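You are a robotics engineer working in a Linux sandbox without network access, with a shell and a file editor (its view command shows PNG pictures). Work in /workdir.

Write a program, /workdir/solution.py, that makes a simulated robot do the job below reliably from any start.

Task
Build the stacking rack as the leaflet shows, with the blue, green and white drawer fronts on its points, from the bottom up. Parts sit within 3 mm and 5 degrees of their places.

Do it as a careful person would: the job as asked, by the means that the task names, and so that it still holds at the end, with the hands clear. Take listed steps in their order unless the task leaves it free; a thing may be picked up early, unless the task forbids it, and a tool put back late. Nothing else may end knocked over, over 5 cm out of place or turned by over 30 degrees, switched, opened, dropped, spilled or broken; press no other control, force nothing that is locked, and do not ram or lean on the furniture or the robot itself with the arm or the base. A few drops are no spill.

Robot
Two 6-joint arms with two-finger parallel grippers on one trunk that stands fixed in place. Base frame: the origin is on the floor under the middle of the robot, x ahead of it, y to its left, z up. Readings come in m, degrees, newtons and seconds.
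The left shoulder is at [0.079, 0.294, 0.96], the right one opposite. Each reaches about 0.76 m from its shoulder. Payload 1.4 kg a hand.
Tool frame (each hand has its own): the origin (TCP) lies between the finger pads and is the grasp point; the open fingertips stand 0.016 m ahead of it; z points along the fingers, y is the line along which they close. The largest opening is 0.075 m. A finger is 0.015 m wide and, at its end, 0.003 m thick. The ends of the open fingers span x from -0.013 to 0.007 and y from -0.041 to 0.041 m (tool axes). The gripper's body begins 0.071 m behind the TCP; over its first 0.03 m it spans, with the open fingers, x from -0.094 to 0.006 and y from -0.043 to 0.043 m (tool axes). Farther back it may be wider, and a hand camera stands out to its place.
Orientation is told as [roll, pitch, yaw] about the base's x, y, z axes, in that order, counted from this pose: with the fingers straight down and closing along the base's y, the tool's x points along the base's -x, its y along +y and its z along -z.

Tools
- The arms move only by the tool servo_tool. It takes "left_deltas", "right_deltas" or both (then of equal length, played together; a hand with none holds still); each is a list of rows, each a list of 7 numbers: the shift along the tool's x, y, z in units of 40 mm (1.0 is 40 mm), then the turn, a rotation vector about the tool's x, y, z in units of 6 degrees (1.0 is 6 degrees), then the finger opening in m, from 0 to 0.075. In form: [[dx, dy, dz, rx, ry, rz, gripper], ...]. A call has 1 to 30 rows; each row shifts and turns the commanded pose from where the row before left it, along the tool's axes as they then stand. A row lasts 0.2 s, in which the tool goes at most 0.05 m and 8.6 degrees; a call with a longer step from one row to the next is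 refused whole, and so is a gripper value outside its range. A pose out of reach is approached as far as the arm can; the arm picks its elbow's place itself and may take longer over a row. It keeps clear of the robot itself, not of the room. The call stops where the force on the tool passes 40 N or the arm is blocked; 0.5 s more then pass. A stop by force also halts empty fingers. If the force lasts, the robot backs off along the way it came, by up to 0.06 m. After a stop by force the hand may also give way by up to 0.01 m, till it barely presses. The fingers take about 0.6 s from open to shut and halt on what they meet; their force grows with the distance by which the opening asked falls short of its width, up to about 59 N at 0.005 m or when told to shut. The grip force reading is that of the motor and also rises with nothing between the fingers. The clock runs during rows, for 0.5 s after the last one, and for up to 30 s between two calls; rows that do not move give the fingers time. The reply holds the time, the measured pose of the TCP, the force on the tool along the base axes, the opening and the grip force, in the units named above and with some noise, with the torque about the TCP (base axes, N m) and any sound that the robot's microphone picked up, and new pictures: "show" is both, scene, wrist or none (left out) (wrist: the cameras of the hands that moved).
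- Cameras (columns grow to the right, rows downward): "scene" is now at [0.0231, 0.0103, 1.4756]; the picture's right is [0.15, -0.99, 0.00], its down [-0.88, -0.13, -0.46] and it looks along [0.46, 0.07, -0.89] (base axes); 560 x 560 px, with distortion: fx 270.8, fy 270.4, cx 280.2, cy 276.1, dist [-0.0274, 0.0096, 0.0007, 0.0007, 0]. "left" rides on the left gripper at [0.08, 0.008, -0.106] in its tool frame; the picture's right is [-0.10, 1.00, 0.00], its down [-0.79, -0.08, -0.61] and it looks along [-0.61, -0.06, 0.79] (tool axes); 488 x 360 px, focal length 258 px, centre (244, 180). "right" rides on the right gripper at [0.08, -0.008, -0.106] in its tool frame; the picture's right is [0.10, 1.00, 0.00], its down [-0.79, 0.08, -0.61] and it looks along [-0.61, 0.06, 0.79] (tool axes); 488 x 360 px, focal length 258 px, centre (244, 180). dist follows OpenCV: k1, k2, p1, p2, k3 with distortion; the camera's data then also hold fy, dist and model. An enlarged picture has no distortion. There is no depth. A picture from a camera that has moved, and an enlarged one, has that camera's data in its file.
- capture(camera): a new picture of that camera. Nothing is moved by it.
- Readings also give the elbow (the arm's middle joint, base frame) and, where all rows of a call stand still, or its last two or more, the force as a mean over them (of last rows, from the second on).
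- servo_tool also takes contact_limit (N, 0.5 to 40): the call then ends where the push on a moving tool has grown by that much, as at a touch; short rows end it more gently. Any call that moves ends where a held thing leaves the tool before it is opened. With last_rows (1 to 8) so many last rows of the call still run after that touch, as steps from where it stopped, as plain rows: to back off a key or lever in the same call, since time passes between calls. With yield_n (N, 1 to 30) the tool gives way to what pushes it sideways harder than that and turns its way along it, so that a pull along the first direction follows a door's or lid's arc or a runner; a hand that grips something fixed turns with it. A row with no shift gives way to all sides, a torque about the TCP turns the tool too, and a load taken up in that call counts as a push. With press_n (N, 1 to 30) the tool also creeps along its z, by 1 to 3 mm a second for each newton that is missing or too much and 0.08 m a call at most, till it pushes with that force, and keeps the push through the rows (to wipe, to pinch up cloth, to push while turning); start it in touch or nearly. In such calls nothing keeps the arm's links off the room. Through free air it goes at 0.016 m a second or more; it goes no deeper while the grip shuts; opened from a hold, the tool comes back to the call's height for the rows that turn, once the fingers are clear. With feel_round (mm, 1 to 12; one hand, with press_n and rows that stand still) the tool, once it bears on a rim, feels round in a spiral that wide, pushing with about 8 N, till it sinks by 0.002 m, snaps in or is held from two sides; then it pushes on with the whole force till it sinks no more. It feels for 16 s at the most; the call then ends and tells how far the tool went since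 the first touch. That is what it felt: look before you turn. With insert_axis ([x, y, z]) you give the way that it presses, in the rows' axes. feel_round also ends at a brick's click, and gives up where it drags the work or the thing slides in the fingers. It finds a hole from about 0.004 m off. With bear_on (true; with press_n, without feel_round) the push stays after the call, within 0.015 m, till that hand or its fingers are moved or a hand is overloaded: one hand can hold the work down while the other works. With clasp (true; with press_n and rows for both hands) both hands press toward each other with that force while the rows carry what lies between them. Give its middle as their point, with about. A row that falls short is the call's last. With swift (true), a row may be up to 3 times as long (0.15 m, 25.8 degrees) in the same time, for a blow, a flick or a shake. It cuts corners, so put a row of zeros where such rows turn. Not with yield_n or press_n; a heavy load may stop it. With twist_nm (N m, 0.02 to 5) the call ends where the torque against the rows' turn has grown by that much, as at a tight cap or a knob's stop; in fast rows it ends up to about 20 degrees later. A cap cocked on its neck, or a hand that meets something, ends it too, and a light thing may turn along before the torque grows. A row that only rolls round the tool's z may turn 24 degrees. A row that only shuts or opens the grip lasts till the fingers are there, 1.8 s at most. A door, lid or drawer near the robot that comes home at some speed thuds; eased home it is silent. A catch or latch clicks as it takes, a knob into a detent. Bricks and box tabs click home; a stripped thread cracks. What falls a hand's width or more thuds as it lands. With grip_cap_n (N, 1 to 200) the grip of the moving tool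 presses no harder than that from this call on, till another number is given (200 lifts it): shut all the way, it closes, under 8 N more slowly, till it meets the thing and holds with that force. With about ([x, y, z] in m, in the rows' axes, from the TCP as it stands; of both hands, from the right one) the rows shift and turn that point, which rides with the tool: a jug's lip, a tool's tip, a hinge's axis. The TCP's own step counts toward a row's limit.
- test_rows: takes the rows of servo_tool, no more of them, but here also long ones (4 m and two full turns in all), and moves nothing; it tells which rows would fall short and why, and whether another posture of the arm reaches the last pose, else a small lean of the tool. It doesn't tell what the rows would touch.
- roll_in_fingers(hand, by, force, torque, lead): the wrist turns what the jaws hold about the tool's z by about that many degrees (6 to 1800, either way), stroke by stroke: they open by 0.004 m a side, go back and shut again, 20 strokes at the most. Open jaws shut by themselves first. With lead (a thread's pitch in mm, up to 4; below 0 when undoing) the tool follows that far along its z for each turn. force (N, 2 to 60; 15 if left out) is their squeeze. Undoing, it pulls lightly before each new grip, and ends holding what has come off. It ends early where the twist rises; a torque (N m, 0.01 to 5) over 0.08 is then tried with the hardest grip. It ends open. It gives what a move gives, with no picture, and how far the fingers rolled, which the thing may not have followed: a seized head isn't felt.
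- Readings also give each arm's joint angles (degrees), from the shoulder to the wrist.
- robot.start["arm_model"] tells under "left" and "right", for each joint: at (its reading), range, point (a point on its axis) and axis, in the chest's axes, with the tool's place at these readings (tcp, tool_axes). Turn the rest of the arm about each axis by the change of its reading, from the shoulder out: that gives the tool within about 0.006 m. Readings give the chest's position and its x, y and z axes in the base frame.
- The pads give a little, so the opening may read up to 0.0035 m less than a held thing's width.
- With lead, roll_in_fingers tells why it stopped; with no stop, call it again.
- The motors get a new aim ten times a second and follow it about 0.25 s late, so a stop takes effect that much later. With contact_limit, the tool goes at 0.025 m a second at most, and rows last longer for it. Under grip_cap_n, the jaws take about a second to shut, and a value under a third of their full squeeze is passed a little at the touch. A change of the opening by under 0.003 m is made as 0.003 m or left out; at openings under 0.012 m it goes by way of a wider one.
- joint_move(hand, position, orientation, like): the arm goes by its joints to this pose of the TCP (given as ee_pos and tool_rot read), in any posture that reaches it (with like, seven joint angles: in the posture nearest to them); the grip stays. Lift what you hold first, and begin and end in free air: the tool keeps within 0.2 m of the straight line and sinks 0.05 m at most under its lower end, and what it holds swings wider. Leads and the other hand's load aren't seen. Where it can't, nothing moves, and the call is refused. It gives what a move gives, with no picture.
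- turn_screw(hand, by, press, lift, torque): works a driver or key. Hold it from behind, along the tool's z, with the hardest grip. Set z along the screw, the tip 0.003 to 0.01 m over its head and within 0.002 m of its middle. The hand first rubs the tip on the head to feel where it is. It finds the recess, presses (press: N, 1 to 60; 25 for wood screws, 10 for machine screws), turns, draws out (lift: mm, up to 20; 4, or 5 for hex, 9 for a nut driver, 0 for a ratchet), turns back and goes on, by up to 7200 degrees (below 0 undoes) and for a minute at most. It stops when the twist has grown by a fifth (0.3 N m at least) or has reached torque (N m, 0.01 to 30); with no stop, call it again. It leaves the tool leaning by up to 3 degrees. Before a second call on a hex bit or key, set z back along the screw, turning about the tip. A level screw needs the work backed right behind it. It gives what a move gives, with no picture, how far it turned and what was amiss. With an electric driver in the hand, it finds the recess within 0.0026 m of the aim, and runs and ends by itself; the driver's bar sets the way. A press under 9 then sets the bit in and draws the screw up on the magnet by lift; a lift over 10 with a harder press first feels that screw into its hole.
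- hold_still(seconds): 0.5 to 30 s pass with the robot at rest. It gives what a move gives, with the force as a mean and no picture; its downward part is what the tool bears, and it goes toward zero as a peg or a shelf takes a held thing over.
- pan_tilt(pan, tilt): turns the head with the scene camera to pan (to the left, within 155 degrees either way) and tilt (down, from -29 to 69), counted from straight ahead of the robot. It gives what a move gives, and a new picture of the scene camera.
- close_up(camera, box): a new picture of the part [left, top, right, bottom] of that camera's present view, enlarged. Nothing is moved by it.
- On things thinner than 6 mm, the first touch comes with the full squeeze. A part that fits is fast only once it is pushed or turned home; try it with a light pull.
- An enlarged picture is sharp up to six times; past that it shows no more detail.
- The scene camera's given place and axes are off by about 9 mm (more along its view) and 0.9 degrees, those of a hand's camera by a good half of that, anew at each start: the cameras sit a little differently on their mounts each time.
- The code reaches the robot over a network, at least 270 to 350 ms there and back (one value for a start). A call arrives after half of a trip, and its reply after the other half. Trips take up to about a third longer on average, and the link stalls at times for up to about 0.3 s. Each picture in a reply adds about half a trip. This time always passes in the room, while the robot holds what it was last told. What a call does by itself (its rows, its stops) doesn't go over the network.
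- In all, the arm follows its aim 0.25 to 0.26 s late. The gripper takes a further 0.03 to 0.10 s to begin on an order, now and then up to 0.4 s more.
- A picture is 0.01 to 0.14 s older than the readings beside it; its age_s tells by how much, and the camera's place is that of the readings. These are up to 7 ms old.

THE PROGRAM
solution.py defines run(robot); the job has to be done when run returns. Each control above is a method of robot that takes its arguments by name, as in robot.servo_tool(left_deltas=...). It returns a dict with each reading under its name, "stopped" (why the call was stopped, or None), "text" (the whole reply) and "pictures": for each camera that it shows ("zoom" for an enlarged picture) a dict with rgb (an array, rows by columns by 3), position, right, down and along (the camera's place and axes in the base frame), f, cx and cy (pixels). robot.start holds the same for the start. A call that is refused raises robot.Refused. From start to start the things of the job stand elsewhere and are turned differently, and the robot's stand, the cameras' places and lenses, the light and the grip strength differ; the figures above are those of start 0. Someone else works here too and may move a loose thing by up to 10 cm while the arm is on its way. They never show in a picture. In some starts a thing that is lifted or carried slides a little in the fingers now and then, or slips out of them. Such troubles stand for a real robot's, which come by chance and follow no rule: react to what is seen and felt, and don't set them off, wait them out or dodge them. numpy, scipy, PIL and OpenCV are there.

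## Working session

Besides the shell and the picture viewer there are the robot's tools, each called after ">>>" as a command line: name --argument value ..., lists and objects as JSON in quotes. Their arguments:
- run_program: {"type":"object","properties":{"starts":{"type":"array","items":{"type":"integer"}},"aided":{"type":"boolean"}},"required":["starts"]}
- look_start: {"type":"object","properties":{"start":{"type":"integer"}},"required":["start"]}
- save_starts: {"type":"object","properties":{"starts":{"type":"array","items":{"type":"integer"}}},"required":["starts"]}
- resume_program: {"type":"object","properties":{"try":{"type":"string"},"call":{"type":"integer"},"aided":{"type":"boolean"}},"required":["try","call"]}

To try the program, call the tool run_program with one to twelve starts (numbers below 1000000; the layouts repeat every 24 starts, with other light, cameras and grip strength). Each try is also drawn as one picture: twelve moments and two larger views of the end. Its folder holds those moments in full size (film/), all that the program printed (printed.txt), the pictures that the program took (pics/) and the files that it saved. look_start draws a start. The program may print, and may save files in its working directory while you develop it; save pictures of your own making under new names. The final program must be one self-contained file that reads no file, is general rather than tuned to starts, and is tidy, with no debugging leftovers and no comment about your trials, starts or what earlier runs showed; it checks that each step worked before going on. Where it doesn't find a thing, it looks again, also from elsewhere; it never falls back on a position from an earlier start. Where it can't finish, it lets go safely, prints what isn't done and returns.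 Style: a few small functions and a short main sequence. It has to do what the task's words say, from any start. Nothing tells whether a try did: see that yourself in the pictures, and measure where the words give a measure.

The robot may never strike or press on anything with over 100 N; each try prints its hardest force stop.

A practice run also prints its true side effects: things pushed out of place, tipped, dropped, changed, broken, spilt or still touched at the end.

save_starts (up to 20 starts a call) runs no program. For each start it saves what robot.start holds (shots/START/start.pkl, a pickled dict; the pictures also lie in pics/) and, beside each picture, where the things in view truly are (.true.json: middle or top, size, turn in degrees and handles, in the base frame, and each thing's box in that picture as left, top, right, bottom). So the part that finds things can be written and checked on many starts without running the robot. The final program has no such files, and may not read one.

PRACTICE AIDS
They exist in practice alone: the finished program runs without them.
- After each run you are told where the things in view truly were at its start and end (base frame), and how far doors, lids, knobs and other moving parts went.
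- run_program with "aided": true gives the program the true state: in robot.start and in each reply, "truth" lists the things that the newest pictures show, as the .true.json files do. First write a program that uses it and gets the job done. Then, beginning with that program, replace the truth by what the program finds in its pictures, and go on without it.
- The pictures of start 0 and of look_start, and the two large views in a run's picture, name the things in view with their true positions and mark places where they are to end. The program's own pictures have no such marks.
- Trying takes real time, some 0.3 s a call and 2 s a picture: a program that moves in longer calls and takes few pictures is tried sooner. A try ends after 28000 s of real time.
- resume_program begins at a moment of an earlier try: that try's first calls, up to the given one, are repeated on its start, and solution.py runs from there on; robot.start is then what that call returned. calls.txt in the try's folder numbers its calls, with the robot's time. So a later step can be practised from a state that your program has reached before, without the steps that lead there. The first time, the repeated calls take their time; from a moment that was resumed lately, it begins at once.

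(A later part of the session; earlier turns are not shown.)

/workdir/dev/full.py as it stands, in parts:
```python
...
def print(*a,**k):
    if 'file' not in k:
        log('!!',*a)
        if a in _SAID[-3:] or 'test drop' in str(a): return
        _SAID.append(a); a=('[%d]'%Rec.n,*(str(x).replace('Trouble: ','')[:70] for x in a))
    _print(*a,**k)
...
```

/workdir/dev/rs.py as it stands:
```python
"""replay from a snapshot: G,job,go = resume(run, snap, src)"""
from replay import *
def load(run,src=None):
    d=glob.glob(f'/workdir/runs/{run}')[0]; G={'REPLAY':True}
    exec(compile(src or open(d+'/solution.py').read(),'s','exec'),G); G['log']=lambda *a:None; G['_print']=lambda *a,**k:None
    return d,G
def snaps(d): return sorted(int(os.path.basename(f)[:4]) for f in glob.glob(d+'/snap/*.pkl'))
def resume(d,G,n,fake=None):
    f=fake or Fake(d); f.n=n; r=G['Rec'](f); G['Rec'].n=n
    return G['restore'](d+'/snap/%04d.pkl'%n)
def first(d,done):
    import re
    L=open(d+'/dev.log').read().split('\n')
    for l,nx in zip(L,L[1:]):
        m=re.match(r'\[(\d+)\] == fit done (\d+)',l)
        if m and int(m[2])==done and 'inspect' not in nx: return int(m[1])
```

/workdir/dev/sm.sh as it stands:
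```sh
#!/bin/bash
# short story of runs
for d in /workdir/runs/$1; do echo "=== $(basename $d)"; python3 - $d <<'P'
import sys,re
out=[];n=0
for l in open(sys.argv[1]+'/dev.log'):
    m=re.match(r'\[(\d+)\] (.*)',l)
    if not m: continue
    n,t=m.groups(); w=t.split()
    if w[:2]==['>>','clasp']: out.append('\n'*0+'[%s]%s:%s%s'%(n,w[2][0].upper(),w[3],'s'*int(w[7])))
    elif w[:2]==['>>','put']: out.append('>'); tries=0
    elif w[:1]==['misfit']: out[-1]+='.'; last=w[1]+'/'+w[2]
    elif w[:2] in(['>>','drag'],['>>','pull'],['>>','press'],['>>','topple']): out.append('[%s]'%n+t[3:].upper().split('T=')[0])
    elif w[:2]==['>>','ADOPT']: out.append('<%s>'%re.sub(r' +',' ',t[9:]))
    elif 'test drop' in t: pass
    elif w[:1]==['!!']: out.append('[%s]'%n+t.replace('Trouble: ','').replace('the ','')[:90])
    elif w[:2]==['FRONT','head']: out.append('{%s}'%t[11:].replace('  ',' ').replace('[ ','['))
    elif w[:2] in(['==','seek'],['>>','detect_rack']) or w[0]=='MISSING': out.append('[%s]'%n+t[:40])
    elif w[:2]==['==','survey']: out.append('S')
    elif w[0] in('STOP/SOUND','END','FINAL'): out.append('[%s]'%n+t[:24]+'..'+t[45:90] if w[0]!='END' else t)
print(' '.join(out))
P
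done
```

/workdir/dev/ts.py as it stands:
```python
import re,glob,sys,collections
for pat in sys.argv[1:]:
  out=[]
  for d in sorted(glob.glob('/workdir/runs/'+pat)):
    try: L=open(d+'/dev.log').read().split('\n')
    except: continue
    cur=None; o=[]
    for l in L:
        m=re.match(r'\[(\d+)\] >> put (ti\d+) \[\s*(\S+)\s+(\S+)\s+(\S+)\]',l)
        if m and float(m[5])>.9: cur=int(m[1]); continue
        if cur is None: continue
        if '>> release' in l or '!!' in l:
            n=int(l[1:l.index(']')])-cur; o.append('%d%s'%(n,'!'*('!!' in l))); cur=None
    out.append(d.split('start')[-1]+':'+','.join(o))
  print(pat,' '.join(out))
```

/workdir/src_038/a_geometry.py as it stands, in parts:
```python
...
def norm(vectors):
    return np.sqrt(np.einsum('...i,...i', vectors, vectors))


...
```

```bash
cd /workdir/dev; cat heads.py | head -30; python3 -c "
from PIL import Image
print(Image.open('../runs/038_start264/film.png').size, Image.open('../runs/038_start264/film/11_1452s.png').size)"; ls ../runs/038_start264/pics | tail -12
```

```text
"""heads.py RUN:n[:x,y] ...: head mosaics with overlay, cut out about a place"""
from rs import *
ims=[];lab=[]
for a in sys.argv[1:]:
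    run,n,*at=a.split(':'); n=int(n); d,G=load(run); f=Fake(d)
    n=next(i for i in range(n,len(f.calls)) if all(f.calls[i-k][0]=='close_up' and f.calls[i-k][1]['camera']=='scene' for k in range(6)))
    job=G['restore'](d+'/snap/%04d.pkl'%min(snaps(d),key=lambda s:abs(s-n-.1))); f.n=n-6
    view=G['View'](G['mosaic'](f,'scene',(0,185,370),(90,275),190,190),job.head); z=float(os.environ.get('HZ',1.2)); W,H=eval(os.environ.get('WH','(210,160)'))
    o=overlay(G,job.world,view,G['NO_BALLS'],z,{}) if not os.environ.get('RAW') else np.array(Image.fromarray(view.rgb).resize(tuple((view.size*z).astype(int)),Image.BICUBIC))
    p=np.array([*eval(at[0]),.76]) if at else job.base.pose()[:3,3]+[0,0,.05]
    u,v=(view.project(G['apply'](G['invert'](view.camera.pose()),p[None]))[0]*z).astype(int)
    o=np.pad(o,((H,H),(W,W),(0,0))); ims.append(o[v:v+2*H,u:u+2*W]); lab.append(a[-16:])
mont(ims,'/workdir/v/a.png',min(len(ims),int(os.environ.get('COLS',3))),1,lab)
(1280, 1000) (640, 400)
650_zoom.json
650_zoom.png
651_zoom.json
651_zoom.png
652_zoom.json
652_zoom.png
653_zoom.json
653_zoom.png
654_zoom.json
654_zoom.png
655_zoom.json
655_zoom.png
```

View /workdir/runs/038_start266/film.png

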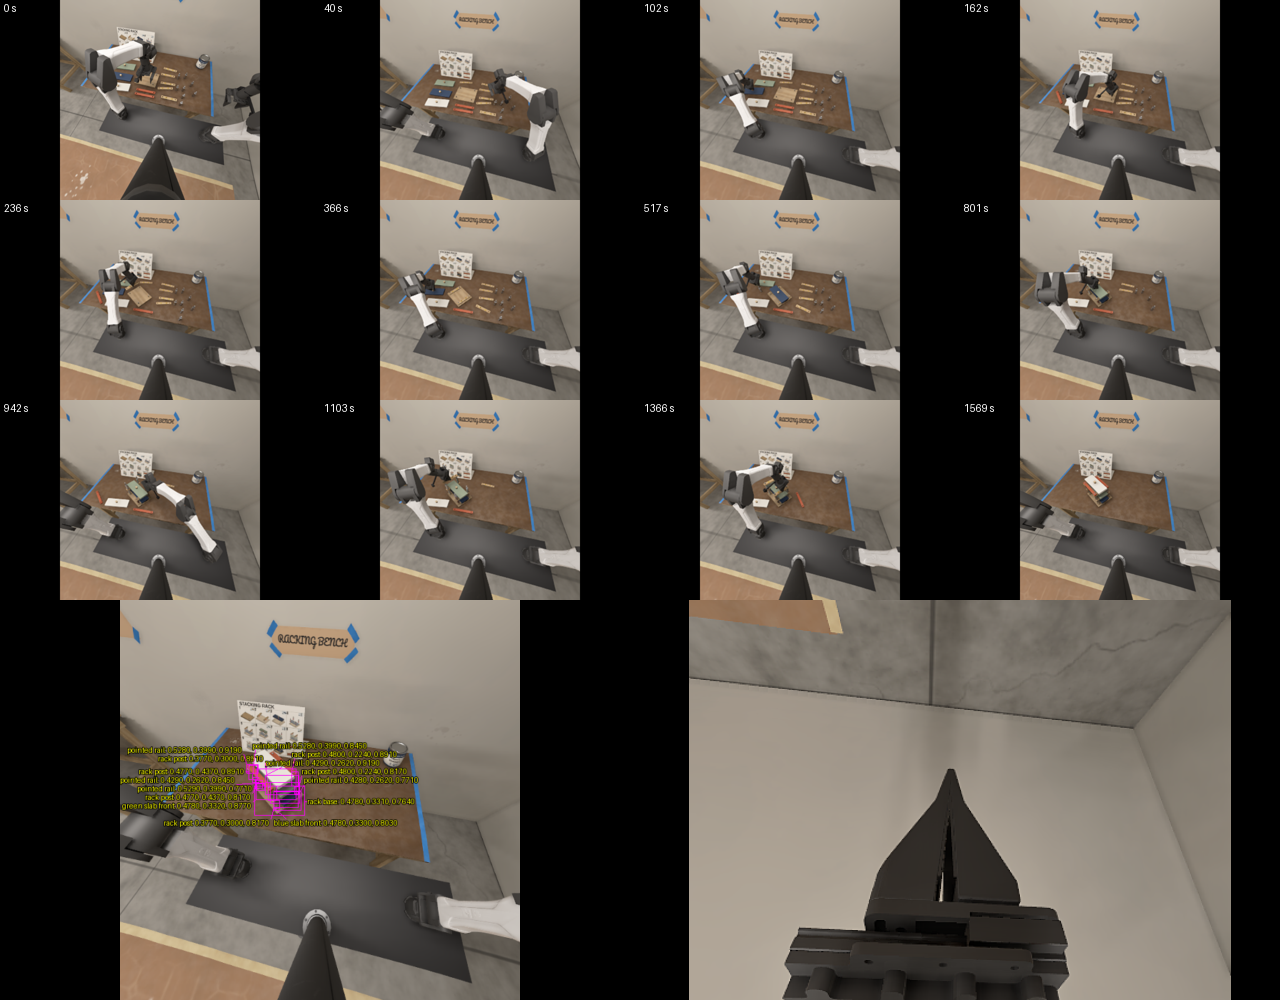

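```bash
cd /workdir/dev; cat ../runs/038_start264/pics/655_zoom.json; cat > fin.py <<'E'
"""fin.py GLOB: the finished rack in each run's last head close-ups"""
import sys,glob,json,numpy as np,cv2
from PIL import Image,ImageDraw
tiles=[]
for d in sorted(glob.glob('/workdir/runs/'+sys.argv[1]),key=lambda d:int(d.split('start')[-1])):
    fs=sorted(glob.glob(d+'/pics/*_zoom.json'),key=lambda f:int(f.split('/')[-1].split('_')[0]))[-6:]
    W,H=1100,900; out=np.zeros((H,W,3),np.uint8)
    u,v=np.meshgrid(np.arange(W),np.arange(H)); rays=None
    for f in fs:
        c=json.load(open(f)); im=np.array(Image.open(f[:-4]+'png').convert('RGB'))
        c=c.get('camera',c) if isinstance(c.get('camera'),dict) else c
        R=np.array([c['right'],c['down'],c['along']]); p=np.array(c['position'])
        if rays is None:
            a=np.array([.5,.26,.85])-p; a/=np.linalg.norm(a); r=np.cross(a,[0,0,1]); r/=np.linalg.norm(r); dn=np.cross(a,r)
            rays=a+((u-W/2)/1200)[...,None]*r+((v-H/2)/1200)[...,None]*dn
        q=rays@R.T; x=(q[...,0]/q[...,2]*c['f']+c['cx']).astype(np.float32); y=(q[...,1]/q[...,2]*c['f']+c['cy']).astype(np.float32)
        ok=(x>=0)&(y>=0)&(x<im.shape[1]-1)&(y<im.shape[0]-1); out[ok]=cv2.remap(im,x,y,cv2.INTER_LINEAR)[ok]
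    f=out.astype(float); red=(f[...,0]>1.75*f[...,1])&(f[...,0]>1.9*f[...,2])&(f[...,0]>110)
    red=cv2.morphologyEx(red.astype(np.uint8),cv2.MORPH_OPEN,np.ones((7,7)))
    cy,cx=(np.median(np.argwhere(red),0).astype(int) if red.sum()>200 else (H//2,W//2))
    t=Image.fromarray(out).crop((cx-260,cy-190,cx+260,cy+310)).resize((390,375),Image.LANCZOS); ImageDraw.Draw(t).text((4,4),d.split('/')[-1],fill=(255,255,0)); tiles.append(t)
n=min(4,len(tiles)); M=Image.new('RGB',(390*n,375*((len(tiles)+n-1)//n)))
for i,t in enumerate(tiles): M.paste(t,(390*(i%n),375*(i//n)))
M.save('/workdir/v/a.png')
E
python3 fin.py '038*'
```

```text
{"position": [0.0293, 0.0158, 1.4824], "right": [0.2063, -0.9785, 0.0], "down": [-0.8206, -0.173, -0.5447], "along": [0.533, 0.1124, -0.8386], "f": 716.6, "cx": -259.1, "cy": 5.2, "age_s": 0.016}
```

View /workdir/v/a.png

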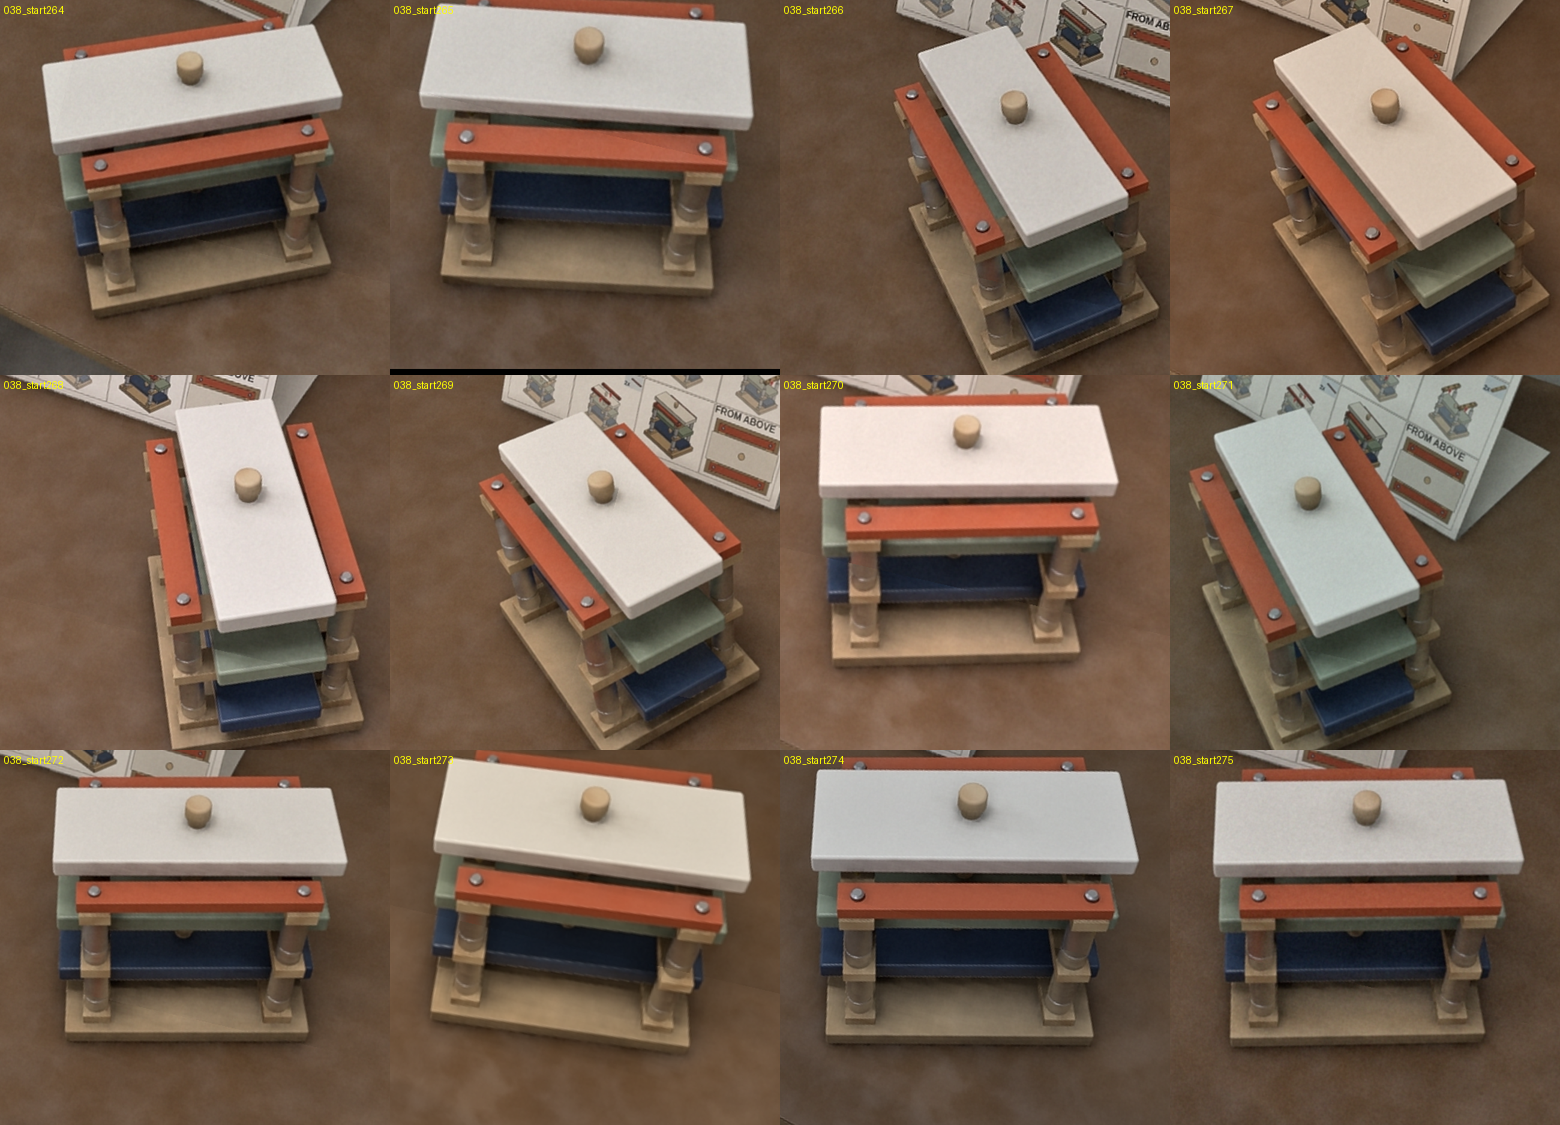

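>>> run_program --starts '[12,13,14,15,16,17]'

```text
start 12: the program ran to its end; ended at 1416 s after 600 calls; force stops 0; side effects: none; picture: runs/039_start12/film.png
truly, at the start (base frame, m): rack base middle [0.563, 0.286, 0.764], turned -113.0 degrees; pointed rail middle [0.323, -0.028, 0.751], turned -8.0 degrees; pointed rail middle [0.394, -0.049, 0.751], turned -5.0 degrees; blue slab front middle [0.49, 0.604, 0.761], turned -94.0 degrees; rack post middle [0.295, -0.158, 0.785], turned -73.0 degrees; rack post middle [0.429, -0.163, 0.785], turned -88.0 degrees; rack post middle [0.601, -0.109, 0.785], turned -76.0 degrees; rack post middle [0.498, -0.132, 0.785], turned -120.0 degrees; pointed rail middle [0.448, 0.01, 0.751], turned 2.0 degrees; pointed rail middle [0.523, 0.003, 0.751], turned -19.0 degrees; green slab front middle [0.625, 0.603, 0.761], turned -96.0 degrees; rack post middle [0.37, -0.18, 0.785], turned -83.0 degrees; rack post middle [0.417, -0.213, 0.785], turned -83.0 degrees; rack post middle [0.496, -0.177, 0.785], turned -76.0 degrees; rack post middle [0.643, -0.236, 0.785], turned -67.0 degrees; pointed rail middle [0.671, 0.031, 0.751], turned -75.0 degrees
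truly, at the end (base frame, m): rack base middle [0.488, 0.28, 0.764], turned -150.0 degrees; pointed rail middle [0.415, 0.237, 0.771], turned 30.0 degrees; blue slab front middle [0.487, 0.28, 0.803], turned -150.0 degrees; rack post middle [0.594, 0.267, 0.817], turned -57.0 degrees; rack post middle [0.446, 0.182, 0.817], turned -94.0 degrees; rack post middle [0.446, 0.181, 0.891], turned -58.0 degrees; rack post middle [0.382, 0.293, 0.817], turned 18.0 degrees; pointed rail middle [0.414, 0.238, 0.845], turned 30.0 degrees; green slab front middle [0.488, 0.28, 0.877], turned -150.0 degrees; rack post middle [0.53, 0.378, 0.817], turned 71.0 degrees; rack post middle [0.594, 0.267, 0.891], turned -84.0 degrees; rack post middle [0.53, 0.378, 0.891], turned 43.0 degrees; rack post middle [0.383, 0.293, 0.891], turned 23.0 degrees; pointed rail middle [0.562, 0.322, 0.919], turned -150.0 degrees; pointed rail middle [0.414, 0.237, 0.919], turned 30.0 degrees; white slab front middle [0.488, 0.281, 0.951], turned -150.0 degrees
[80] the rail is not where it was expected.
[600] The rack is built.

start 13: the program ran to its end; ended at 1183 s after 502 calls; force stops 0; side effects: none; picture: runs/039_start13/film.png
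truly, at the start (base frame, m): rack base middle [0.509, 0.285, 0.764], turned -95.0 degrees; pointed rail middle [0.304, -0.015, 0.751], turned -8.0 degrees; pointed rail middle [0.439, 0.036, 0.751], turned -12.0 degrees; blue slab front middle [0.474, 0.578, 0.761], turned -90.0 degrees; rack post middle [0.311, -0.146, 0.785], turned -122.0 degrees; rack post middle [0.444, -0.08, 0.785], turned -89.0 degrees; rack post middle [0.456, -0.139, 0.785], turned -96.0 degrees; rack post middle [0.619, -0.142, 0.785], turned -58.0 degrees; pointed rail middle [0.681, -0.064, 0.751], turned 86.0 degrees; pointed rail middle [0.523, -0.01, 0.751], turned -5.0 degrees; green slab front middle [0.615, 0.605, 0.761], turned -81.0 degrees; rack post middle [0.352, -0.211, 0.785], turned -105.0 degrees; rack post middle [0.539, -0.156, 0.785], turned -106.0 degrees; rack post middle [0.438, -0.208, 0.785], turned -123.0 degrees; rack post middle [0.533, -0.21, 0.785], turned -109.0 degrees; pointed rail middle [0.754, 0.16, 0.751], turned -62.0 degrees
truly, at the end (base frame, m): rack base middle [0.463, 0.298, 0.764], turned -117.0 degrees; pointed rail middle [0.502, 0.374, 0.771], turned 63.0 degrees; pointed rail middle [0.425, 0.222, 0.771], turned 63.0 degrees; blue slab front middle [0.462, 0.299, 0.803], turned -117.0 degrees; rack post middle [0.481, 0.193, 0.817], turned -67.0 degrees; rack post middle [0.367, 0.252, 0.817], turned -139.0 degrees; rack post middle [0.367, 0.252, 0.891], turned 7.0 degrees; pointed rail middle [0.425, 0.223, 0.919], turned 63.0 degrees; pointed rail middle [0.502, 0.374, 0.845], turned 63.0 degrees; green slab front middle [0.463, 0.299, 0.877], turned -117.0 degrees; rack post middle [0.445, 0.403, 0.817], turned 60.0 degrees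; rack post middle [0.481, 0.193, 0.891], turned -85.0 degrees; rack post middle [0.559, 0.345, 0.891], turned -104.0 degrees; rack post middle [0.445, 0.403, 0.891], turned 30.0 degrees; pointed rail middle [0.424, 0.223, 0.845], turned -117.0 degrees; pointed rail middle [0.502, 0.374, 0.919], turned 63.0 degrees
[502] The rack is built.

start 14: the program ran to its end; ended at 1341 s after 545 calls; force stops 0; side effects: none; picture: runs/039_start14/film.png
truly, at the start (base frame, m): rack base middle [0.511, 0.251, 0.764], turned 168.0 degrees; pointed rail middle [0.285, -0.08, 0.751], turned 3.0 degrees; pointed rail middle [0.337, -0.078, 0.751], turned 3.0 degrees; blue slab front middle [0.429, 0.498, 0.761], turned -91.0 degrees; rack post middle [0.303, -0.197, 0.785], turned -72.0 degrees; rack post middle [0.363, -0.202, 0.785], turned -80.0 degrees; rack post middle [0.568, -0.18, 0.785], turned -66.0 degrees; rack post middle [0.478, -0.14, 0.785], turned -59.0 degrees; pointed rail middle [0.404, -0.064, 0.751], turned 0.0 degrees; pointed rail middle [0.482, 0.016, 0.751], turned 180.0 degrees; green slab front middle [0.575, 0.51, 0.761], turned -94.0 degrees; rack post middle [0.248, -0.286, 0.785], turned -80.0 degrees; rack post middle [0.429, -0.307, 0.785], turned -105.0 degrees; rack post middle [0.366, -0.255, 0.785], turned -102.0 degrees; rack post middle [0.517, -0.196, 0.785], turned -109.0 degrees; pointed rail middle [0.737, 0.116, 0.751], turned 133.0 degrees
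truly, at the end (base frame, m): rack base middle [0.425, 0.237, 0.764], turned -158.0 degrees; pointed rail middle [0.504, 0.269, 0.771], turned 22.0 degrees; pointed rail middle [0.346, 0.205, 0.771], turned 22.0 degrees; blue slab front middle [0.424, 0.237, 0.803], turned -158.0 degrees; rack post middle [0.479, 0.328, 0.891], turned -89.0 degrees; rack post middle [0.37, 0.146, 0.817], turned 38.0 degrees; pointed rail middle [0.504, 0.269, 0.845], turned 22.0 degrees; pointed rail middle [0.346, 0.205, 0.845], turned -158.0 degrees; green slab front middle [0.425, 0.238, 0.877], turned -158.0 degrees; rack post middle [0.322, 0.265, 0.891], turned -70.0 degrees; rack post middle [0.37, 0.146, 0.891], turned 53.0 degrees; rack post middle [0.528, 0.21, 0.891], turned -97.0 degrees; rack post middle [0.322, 0.265, 0.817], turned -13.0 degrees; pointed rail middle [0.346, 0.205, 0.919], turned 22.0 degrees; pointed rail middle [0.503, 0.269, 0.919], turned -158.0 degrees; white slab front middle [0.426, 0.236, 0.951], turned 23.0 degrees
[359] the right arm fell short: stopped in row 5 (right hand): the held thin
[545] The rack is built.

start 15: the program ran to its end; ended at 1191 s after 505 calls; force stops 0; side effects: none; picture: runs/039_start15/film.png
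truly, at the start (base frame, m): rack base middle [0.481, 0.272, 0.764], turned 87.0 degrees; pointed rail middle [0.273, 0.048, 0.751], turned 0.0 degrees; pointed rail middle [0.378, 0.037, 0.751], turned 157.0 degrees; blue slab front middle [0.438, 0.597, 0.761], turned -87.0 degrees; rack post middle [0.272, -0.159, 0.785], turned -107.0 degrees; rack post middle [0.342, -0.115, 0.785], turned -87.0 degrees; rack post middle [0.503, -0.092, 0.785], turned -123.0 degrees; rack post middle [0.627, -0.097, 0.785], turned -96.0 degrees; pointed rail middle [0.335, -0.32, 0.751], turned 91.0 degrees; pointed rail middle [0.45, -0.01, 0.751], turned 0.0 degrees; green slab front middle [0.566, 0.621, 0.761], turned 82.0 degrees; rack post middle [0.418, -0.143, 0.785], turned -68.0 degrees; rack post middle [0.462, -0.259, 0.785], turned -77.0 degrees; rack post middle [0.395, -0.098, 0.785], turned -102.0 degrees; rack post middle [0.535, -0.232, 0.785], turned -61.0 degrees; pointed rail middle [0.499, 0.029, 0.751], turned 177.0 degrees
truly, at the end (base frame, m): rack base middle [0.482, 0.323, 0.764], turned 68.0 degrees; pointed rail middle [0.451, 0.244, 0.771], turned 68.0 degrees; pointed rail middle [0.514, 0.402, 0.771], turned -112.0 degrees; blue slab front middle [0.483, 0.324, 0.803], turned -111.0 degrees; rack post middle [0.511, 0.221, 0.817], turned 11.0 degrees; rack post middle [0.574, 0.379, 0.891], turned -100.0 degrees; rack post middle [0.454, 0.426, 0.891], turned -82.0 degrees; pointed rail middle [0.451, 0.243, 0.919], turned 68.0 degrees; pointed rail middle [0.452, 0.244, 0.845], turned 68.0 degrees; green slab front middle [0.483, 0.323, 0.877], turned 68.0 degrees; rack post middle [0.392, 0.268, 0.817], turned -31.0 degrees; rack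 post middle [0.511, 0.22, 0.891], turned -38.0 degrees; rack post middle [0.454, 0.426, 0.817], turned 70.0 degrees; rack post middle [0.392, 0.267, 0.891], turned 8.0 degrees; pointed rail middle [0.514, 0.402, 0.845], turned -112.0 degrees; pointed rail middle [0.514, 0.402, 0.919], turned -111.0 degrees
[505] The rack is built.

start 16: the program ran to its end; ended at 1339 s after 564 calls; force stops 0; side effects: none; picture: runs/039_start16/film.png
truly, at the start (base frame, m): rack base middle [0.496, 0.31, 0.764], turned -86.0 degrees; pointed rail middle [0.297, 0.127, 0.751], turned 179.0 degrees; pointed rail middle [0.503, 0.135, 0.751], turned -84.0 degrees; blue slab front middle [0.486, 0.608, 0.761], turned -89.0 degrees; rack post middle [0.33, -0.082, 0.785], turned -83.0 degrees; rack post middle [0.371, -0.091, 0.785], turned -90.0 degrees; rack post middle [0.436, -0.096, 0.785], turned -53.0 degrees; rack post middle [0.594, -0.099, 0.785], turned -110.0 degrees; pointed rail middle [0.422, 0.022, 0.751], turned 115.0 degrees; pointed rail middle [0.717, 0.1, 0.751], turned 38.0 degrees; green slab front middle [0.619, 0.612, 0.761], turned -96.0 degrees; rack post middle [0.364, -0.202, 0.785], turned -65.0 degrees; rack post middle [0.412, -0.14, 0.785], turned -80.0 degrees; rack post middle [0.539, -0.113, 0.785], turned -127.0 degrees; rack post middle [0.651, -0.122, 0.785], turned -90.0 degrees; pointed rail middle [0.475, -0.293, 0.751], turned 97.0 degrees
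truly, at the end (base frame, m): rack base middle [0.422, 0.298, 0.764], turned -121.0 degrees; pointed rail middle [0.468, 0.371, 0.845], turned -122.0 degrees; pointed rail middle [0.467, 0.371, 0.771], turned -121.0 degrees; blue slab front middle [0.422, 0.299, 0.803], turned -121.0 degrees; rack post middle [0.433, 0.192, 0.817], turned -60.0 degrees; rack post middle [0.412, 0.404, 0.817], turned 156.0 degrees; rack post middle [0.413, 0.404, 0.891], turned 24.0 degrees; pointed rail middle [0.379, 0.226, 0.771], turned 59.0 degrees; pointed rail middle [0.378, 0.226, 0.845], turned 58.0 degrees; green slab front middle [0.422, 0.298, 0.877], turned -121.0 degrees; rack post middle [0.522, 0.337, 0.891], turned -39.0 degrees; rack post middle [0.324, 0.259, 0.817], turned -67.0 degrees; rack post middle [0.433, 0.192, 0.891], turned -124.0 degrees; rack post middle [0.324, 0.259, 0.891], turned -30.0 degrees; pointed rail middle [0.379, 0.226, 0.919], turned 59.0 degrees; pointed rail middle [0.467, 0.371, 0.919], turned 59.0 degrees
[564] The rack is built.

start 17: the program ran to its end; ended at 1256 s after 507 calls; force stops 0; side effects: none; picture: runs/039_start17/film.png
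truly, at the start (base frame, m): rack base middle [0.556, 0.17, 0.764], turned 172.0 degrees; pointed rail middle [0.298, -0.217, 0.751], turned 166.0 degrees; pointed rail middle [0.367, -0.101, 0.751], turned 4.0 degrees; blue slab front middle [0.464, 0.514, 0.761], turned -90.0 degrees; rack post middle [0.369, -0.218, 0.785], turned -83.0 degrees; rack post middle [0.514, -0.202, 0.785], turned -53.0 degrees; rack post middle [0.43, -0.236, 0.785], turned -55.0 degrees; rack post middle [0.517, -0.256, 0.785], turned -87.0 degrees; pointed rail middle [0.463, -0.046, 0.751], turned -19.0 degrees; pointed rail middle [0.407, -0.381, 0.751], turned -96.0 degrees; green slab front middle [0.599, 0.475, 0.761], turned -96.0 degrees; rack post middle [0.371, -0.269, 0.785], turned -56.0 degrees; rack post middle [0.42, -0.288, 0.785], turned -91.0 degrees; rack post middle [0.573, -0.22, 0.785], turned -93.0 degrees; rack post middle [0.538, -0.295, 0.785], turned -80.0 degrees; pointed rail middle [0.591, -0.11, 0.751], turned 3.0 degrees
truly, at the end (base frame, m): rack base middle [0.467, 0.164, 0.764], turned -153.0 degrees; blue slab front middle [0.467, 0.164, 0.803], turned -153.0 degrees; rack post middle [0.362, 0.183, 0.891], turned 18.0 degrees; pointed rail middle [0.392, 0.125, 0.771], turned 27.0 degrees; pointed rail middle [0.392, 0.125, 0.845], turned 27.0 degrees; green slab front middle [0.468, 0.164, 0.877], turned -153.0 degrees; rack post middle [0.572, 0.144, 0.891], turned -46.0 degrees; rack post middle [0.42, 0.068, 0.817], turned -76.0 degrees; rack post middle [0.362, 0.183, 0.817], turned 5.0 degrees; rack post middle [0.42, 0.068, 0.891], turned 68.0 degrees; pointed rail middle [0.543, 0.202, 0.919], turned 27.0 degrees; pointed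 rail middle [0.391, 0.125, 0.919], turned 27.0 degrees; white slab front middle [0.467, 0.163, 0.951], turned -153.0 degrees; tie bar middle [0.438, 0.22, 0.926], turned -153.0 degrees; tie bar middle [0.496, 0.106, 0.926], turned 27.0 degrees
[507] The rack is built.
```

```bash
cd /workdir/dev; python3 fin.py '039*'; python3 ts.py '039*'; python3 st.py '039*' | tail -8;  ./sm.sh '039*' | sed 's/\.\.\.*/./g; s/\[[0-9]*\][LR]:po[0-9]* >\.//g; s/ true \[[^]]*\]//g; s/  */ /g' | cut -c1-900
```

```text
039* 12:5,4 13:7,10 14:8,5 15:9,17 16:6,5 17:8,9
(18, True) 6 {1: 6}
(26, False) 2 {1: 2}
(26, True) 2 {1: 2}
(34, False) 1 {1: 1}
(34, True) 2 {1: 2}
(36, True) 1 {1: 1}
(42, True) 4 {1: 4}
(48, True) 7 {1: 7}
=== 039_start12
[30]L:ti4 >. [44]DRAG [-0.07 -0.01 -0. ] -35 [44]L:ba0 S [77]L:ra11 [80]!! rail is not where it was expected. S <ra11 0.94/69 table [0.38 0.05 0.74] tilt 0> [89]L:ra11 >. [106]L:ra10 >. S [130]L:bl1 >. S {bl1 [-0.4 1. ] } S {bl1 [-0.6 1. ] } [233]L:ra6 >. [249]L:ra9s >. S {bl1 [-0.7 1. ] } [273]L:gr2 >. S {gr2 [0.9 2.6] } [296]L:gr2 >. S {gr2 [0.9 0.1] } S {gr2 [0.2 0.3] } [399]L:ra7s >. [428]R:ra8 >. [444]L:ra8 >. S {gr2 [-0.1 0.3] } [471]L:wh3 >. S {wh3 [0.5 0.2] } [494]R:ti5 >. S {wh3 [0.6 2.5] } [519]L:wh3 >. [535]L:ti4 >. [550]L:ti4 >. S {wh3 [1. -2.] } [571]L:wh3 >. S {wh3 [0.3 1.1] } [600]!! The rack is built. END calls 600 cpu 60
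=== 039_start13
[30]L:ti4 >. [44]DRAG [-0.05 0.01 0. ] -19 [44]L:ba0 S [78]L:ra11 >. [95]L:ra10 >. S [117]L:bl1 >. S {bl1 [0.4 0.7] } S {bl1 [0.3 1. ] } [208]L:ra9 >. [225]L:ra6s >. S {bl1 [-0. 1.] } [247]L:gr2 >. S {gr2 [1.1 0.9] } S {gr2 [0.7 1.1] } [344]L:ra7 >. [362]L:ra8s >. S {gr2 [0.2 1.3] } [387]L:wh3 >. S {wh3 [0.4 -0.1] } [409]L:ti4 >. S {wh3 [0. 2.3] } [435]L:wh3 >. [451]R:ti5 >. S {wh3 [2.7 -3.9] } [480]L:wh3 >. S {wh3 [0.5 -0.9] } [502]!! The rack is built. END calls 502 cpu 57
=== 039_start14
[30]L:ti4 >. [44]DRAG [-0.09 -0.02 -0. ] -328 [44]L:ba0 S [77]L:ra9 >. [94]L:ra11 >. S [117]L:bl1 >. S {bl1 [0. -0.6] } S {bl1 [0.1 -0.6] } [210]L:ra8 >. [226]L:ra10 >. S {bl1 [0.3 -0.5] } [249]L:gr2 >. S {gr2 [-0.9 -0.2] } S {gr2 [-0.8 -0.4] } [347]R:ra6 > [358]STOP/SOUND stopped in ro. held thing left the tool; the commanded pose [359]!! right arm fell short: stopped in row 5 (right hand): held thing left tool; commanded po S <ra6 0.97/56 lean [ 0.5 -0.01 0.76] tilt 176>. [369]L:ra6 >. S <ra6 0.93/43 lean [0.49 0.01 0.74] tilt 3>. [393]L:ra6 >. [410]L:ti4 [418]PULL RA7 [-0.03 -0. ] [-0.1 0.03 -0. ] >. >. S [441]L:ra7 >. S {gr2 [-0.4 -0.3] } [467]L:wh3 >. S {wh3 [0.4 0.1] } [490]L:ti4 >. [509]L:ti5 >. [523]L:ti5 >. S {wh3 [-0.2 1.2] } [545]!! The rack is built. END calls 545 cpu 73
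=== 039_start15
[30]DRAG [ 0. 0.05 -0. ] -19 [30]L:ba0 S [64]L:ra10 >. [81]L:ra11 >. S [105]L:bl1 >. S {bl1 [1. -0.4] } S {bl1 [0.8 -0.3] } [195]L:ra7 >. [212]L:ra8 >. S {bl1 [0.7 -0.3] } [235]L:gr2 >. S {gr2 [0. -0.5] } S {gr2 [0.4 -0.3] } [337]L:ra9 >. [356]R:ra6 >. [373]L:ra6 >. S {gr2 [-0.1 -0.3] } [397]L:wh3 >. S {wh3 [-0.2 0. ] } [419]L:ti5 >. S {wh3 [-0.2 1.5] } [447]L:ti4 >. S {wh3 [-1.3 -2.4] } [482]L:wh3 >. S {wh3 [0. 0.1] } [505]!! The rack is built. END calls 505 cpu 51
=== 039_start16
[30]L:ti5 >. [45]L:ti4 >. [59]DRAG [-0.08 -0.01 0. ] -35 [59]L:ba0 S [93]L:ra10 >. [110]L:ra6 >. S [136]L:bl1 >. S {bl1 [1.1 0.8] } S {bl1 [0.9 1.1] } [229]L:ra8 >. [247]L:ra7s >. S {bl1 [0.6 1.3] } [270]L:gr2 >. S {gr2 [0.3 1.5] } S {gr2 [-0.2 2. ] } [369]L:gr2 >. S {gr2 [-0. 0.5] } [391]L:ra11s >. [412]R:ra9 >. [429]L:ra9 >. S {gr2 [-0.8 0.7] } [454]L:wh3 >. S {wh3 [0.7 0.5] } [478]L:ti5 >. S {wh3 [0.9 2.4] } [503]L:wh3 >. [518]L:ti4 >. S {wh3 [1. -2.3] } [543]L:wh3 >. S {wh3 [1.2 -0.1] } [564]!! The rack is built. END calls 564 cpu 56
=== 039_start17
[30]L:ti4 >. [44]DRAG [-0.1 -0. -0. ] -329 [44]L:ba0 S [77]L:ra11 >. [96]R:ra9 >. S [122]L:bl1 >. S {bl1 [-0.6 -0.1] } S {bl1 [-0.3 0. ] } [216]L:ra7 >. [234]R:ra10 >. S {bl1 [0.1 0.1] } [263]L:gr2 >. S {gr2 [-1. -0.4] } S {gr2 [-0.8 -0.4] } [361]L:ra6s >. [381]R:ra8s >. S {gr2 [-0.5 -0.3] } [408]L:wh3 >. S {wh3 [0.4 -1. ] } [431]L:ti4 >. [451]R:ti5 >. S {wh3 [1.9 3.4] } [482]L:wh3 >. S {wh3 [-0.3 0.4] } [507]!! The rack is built. END calls 507 cpu 50
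```

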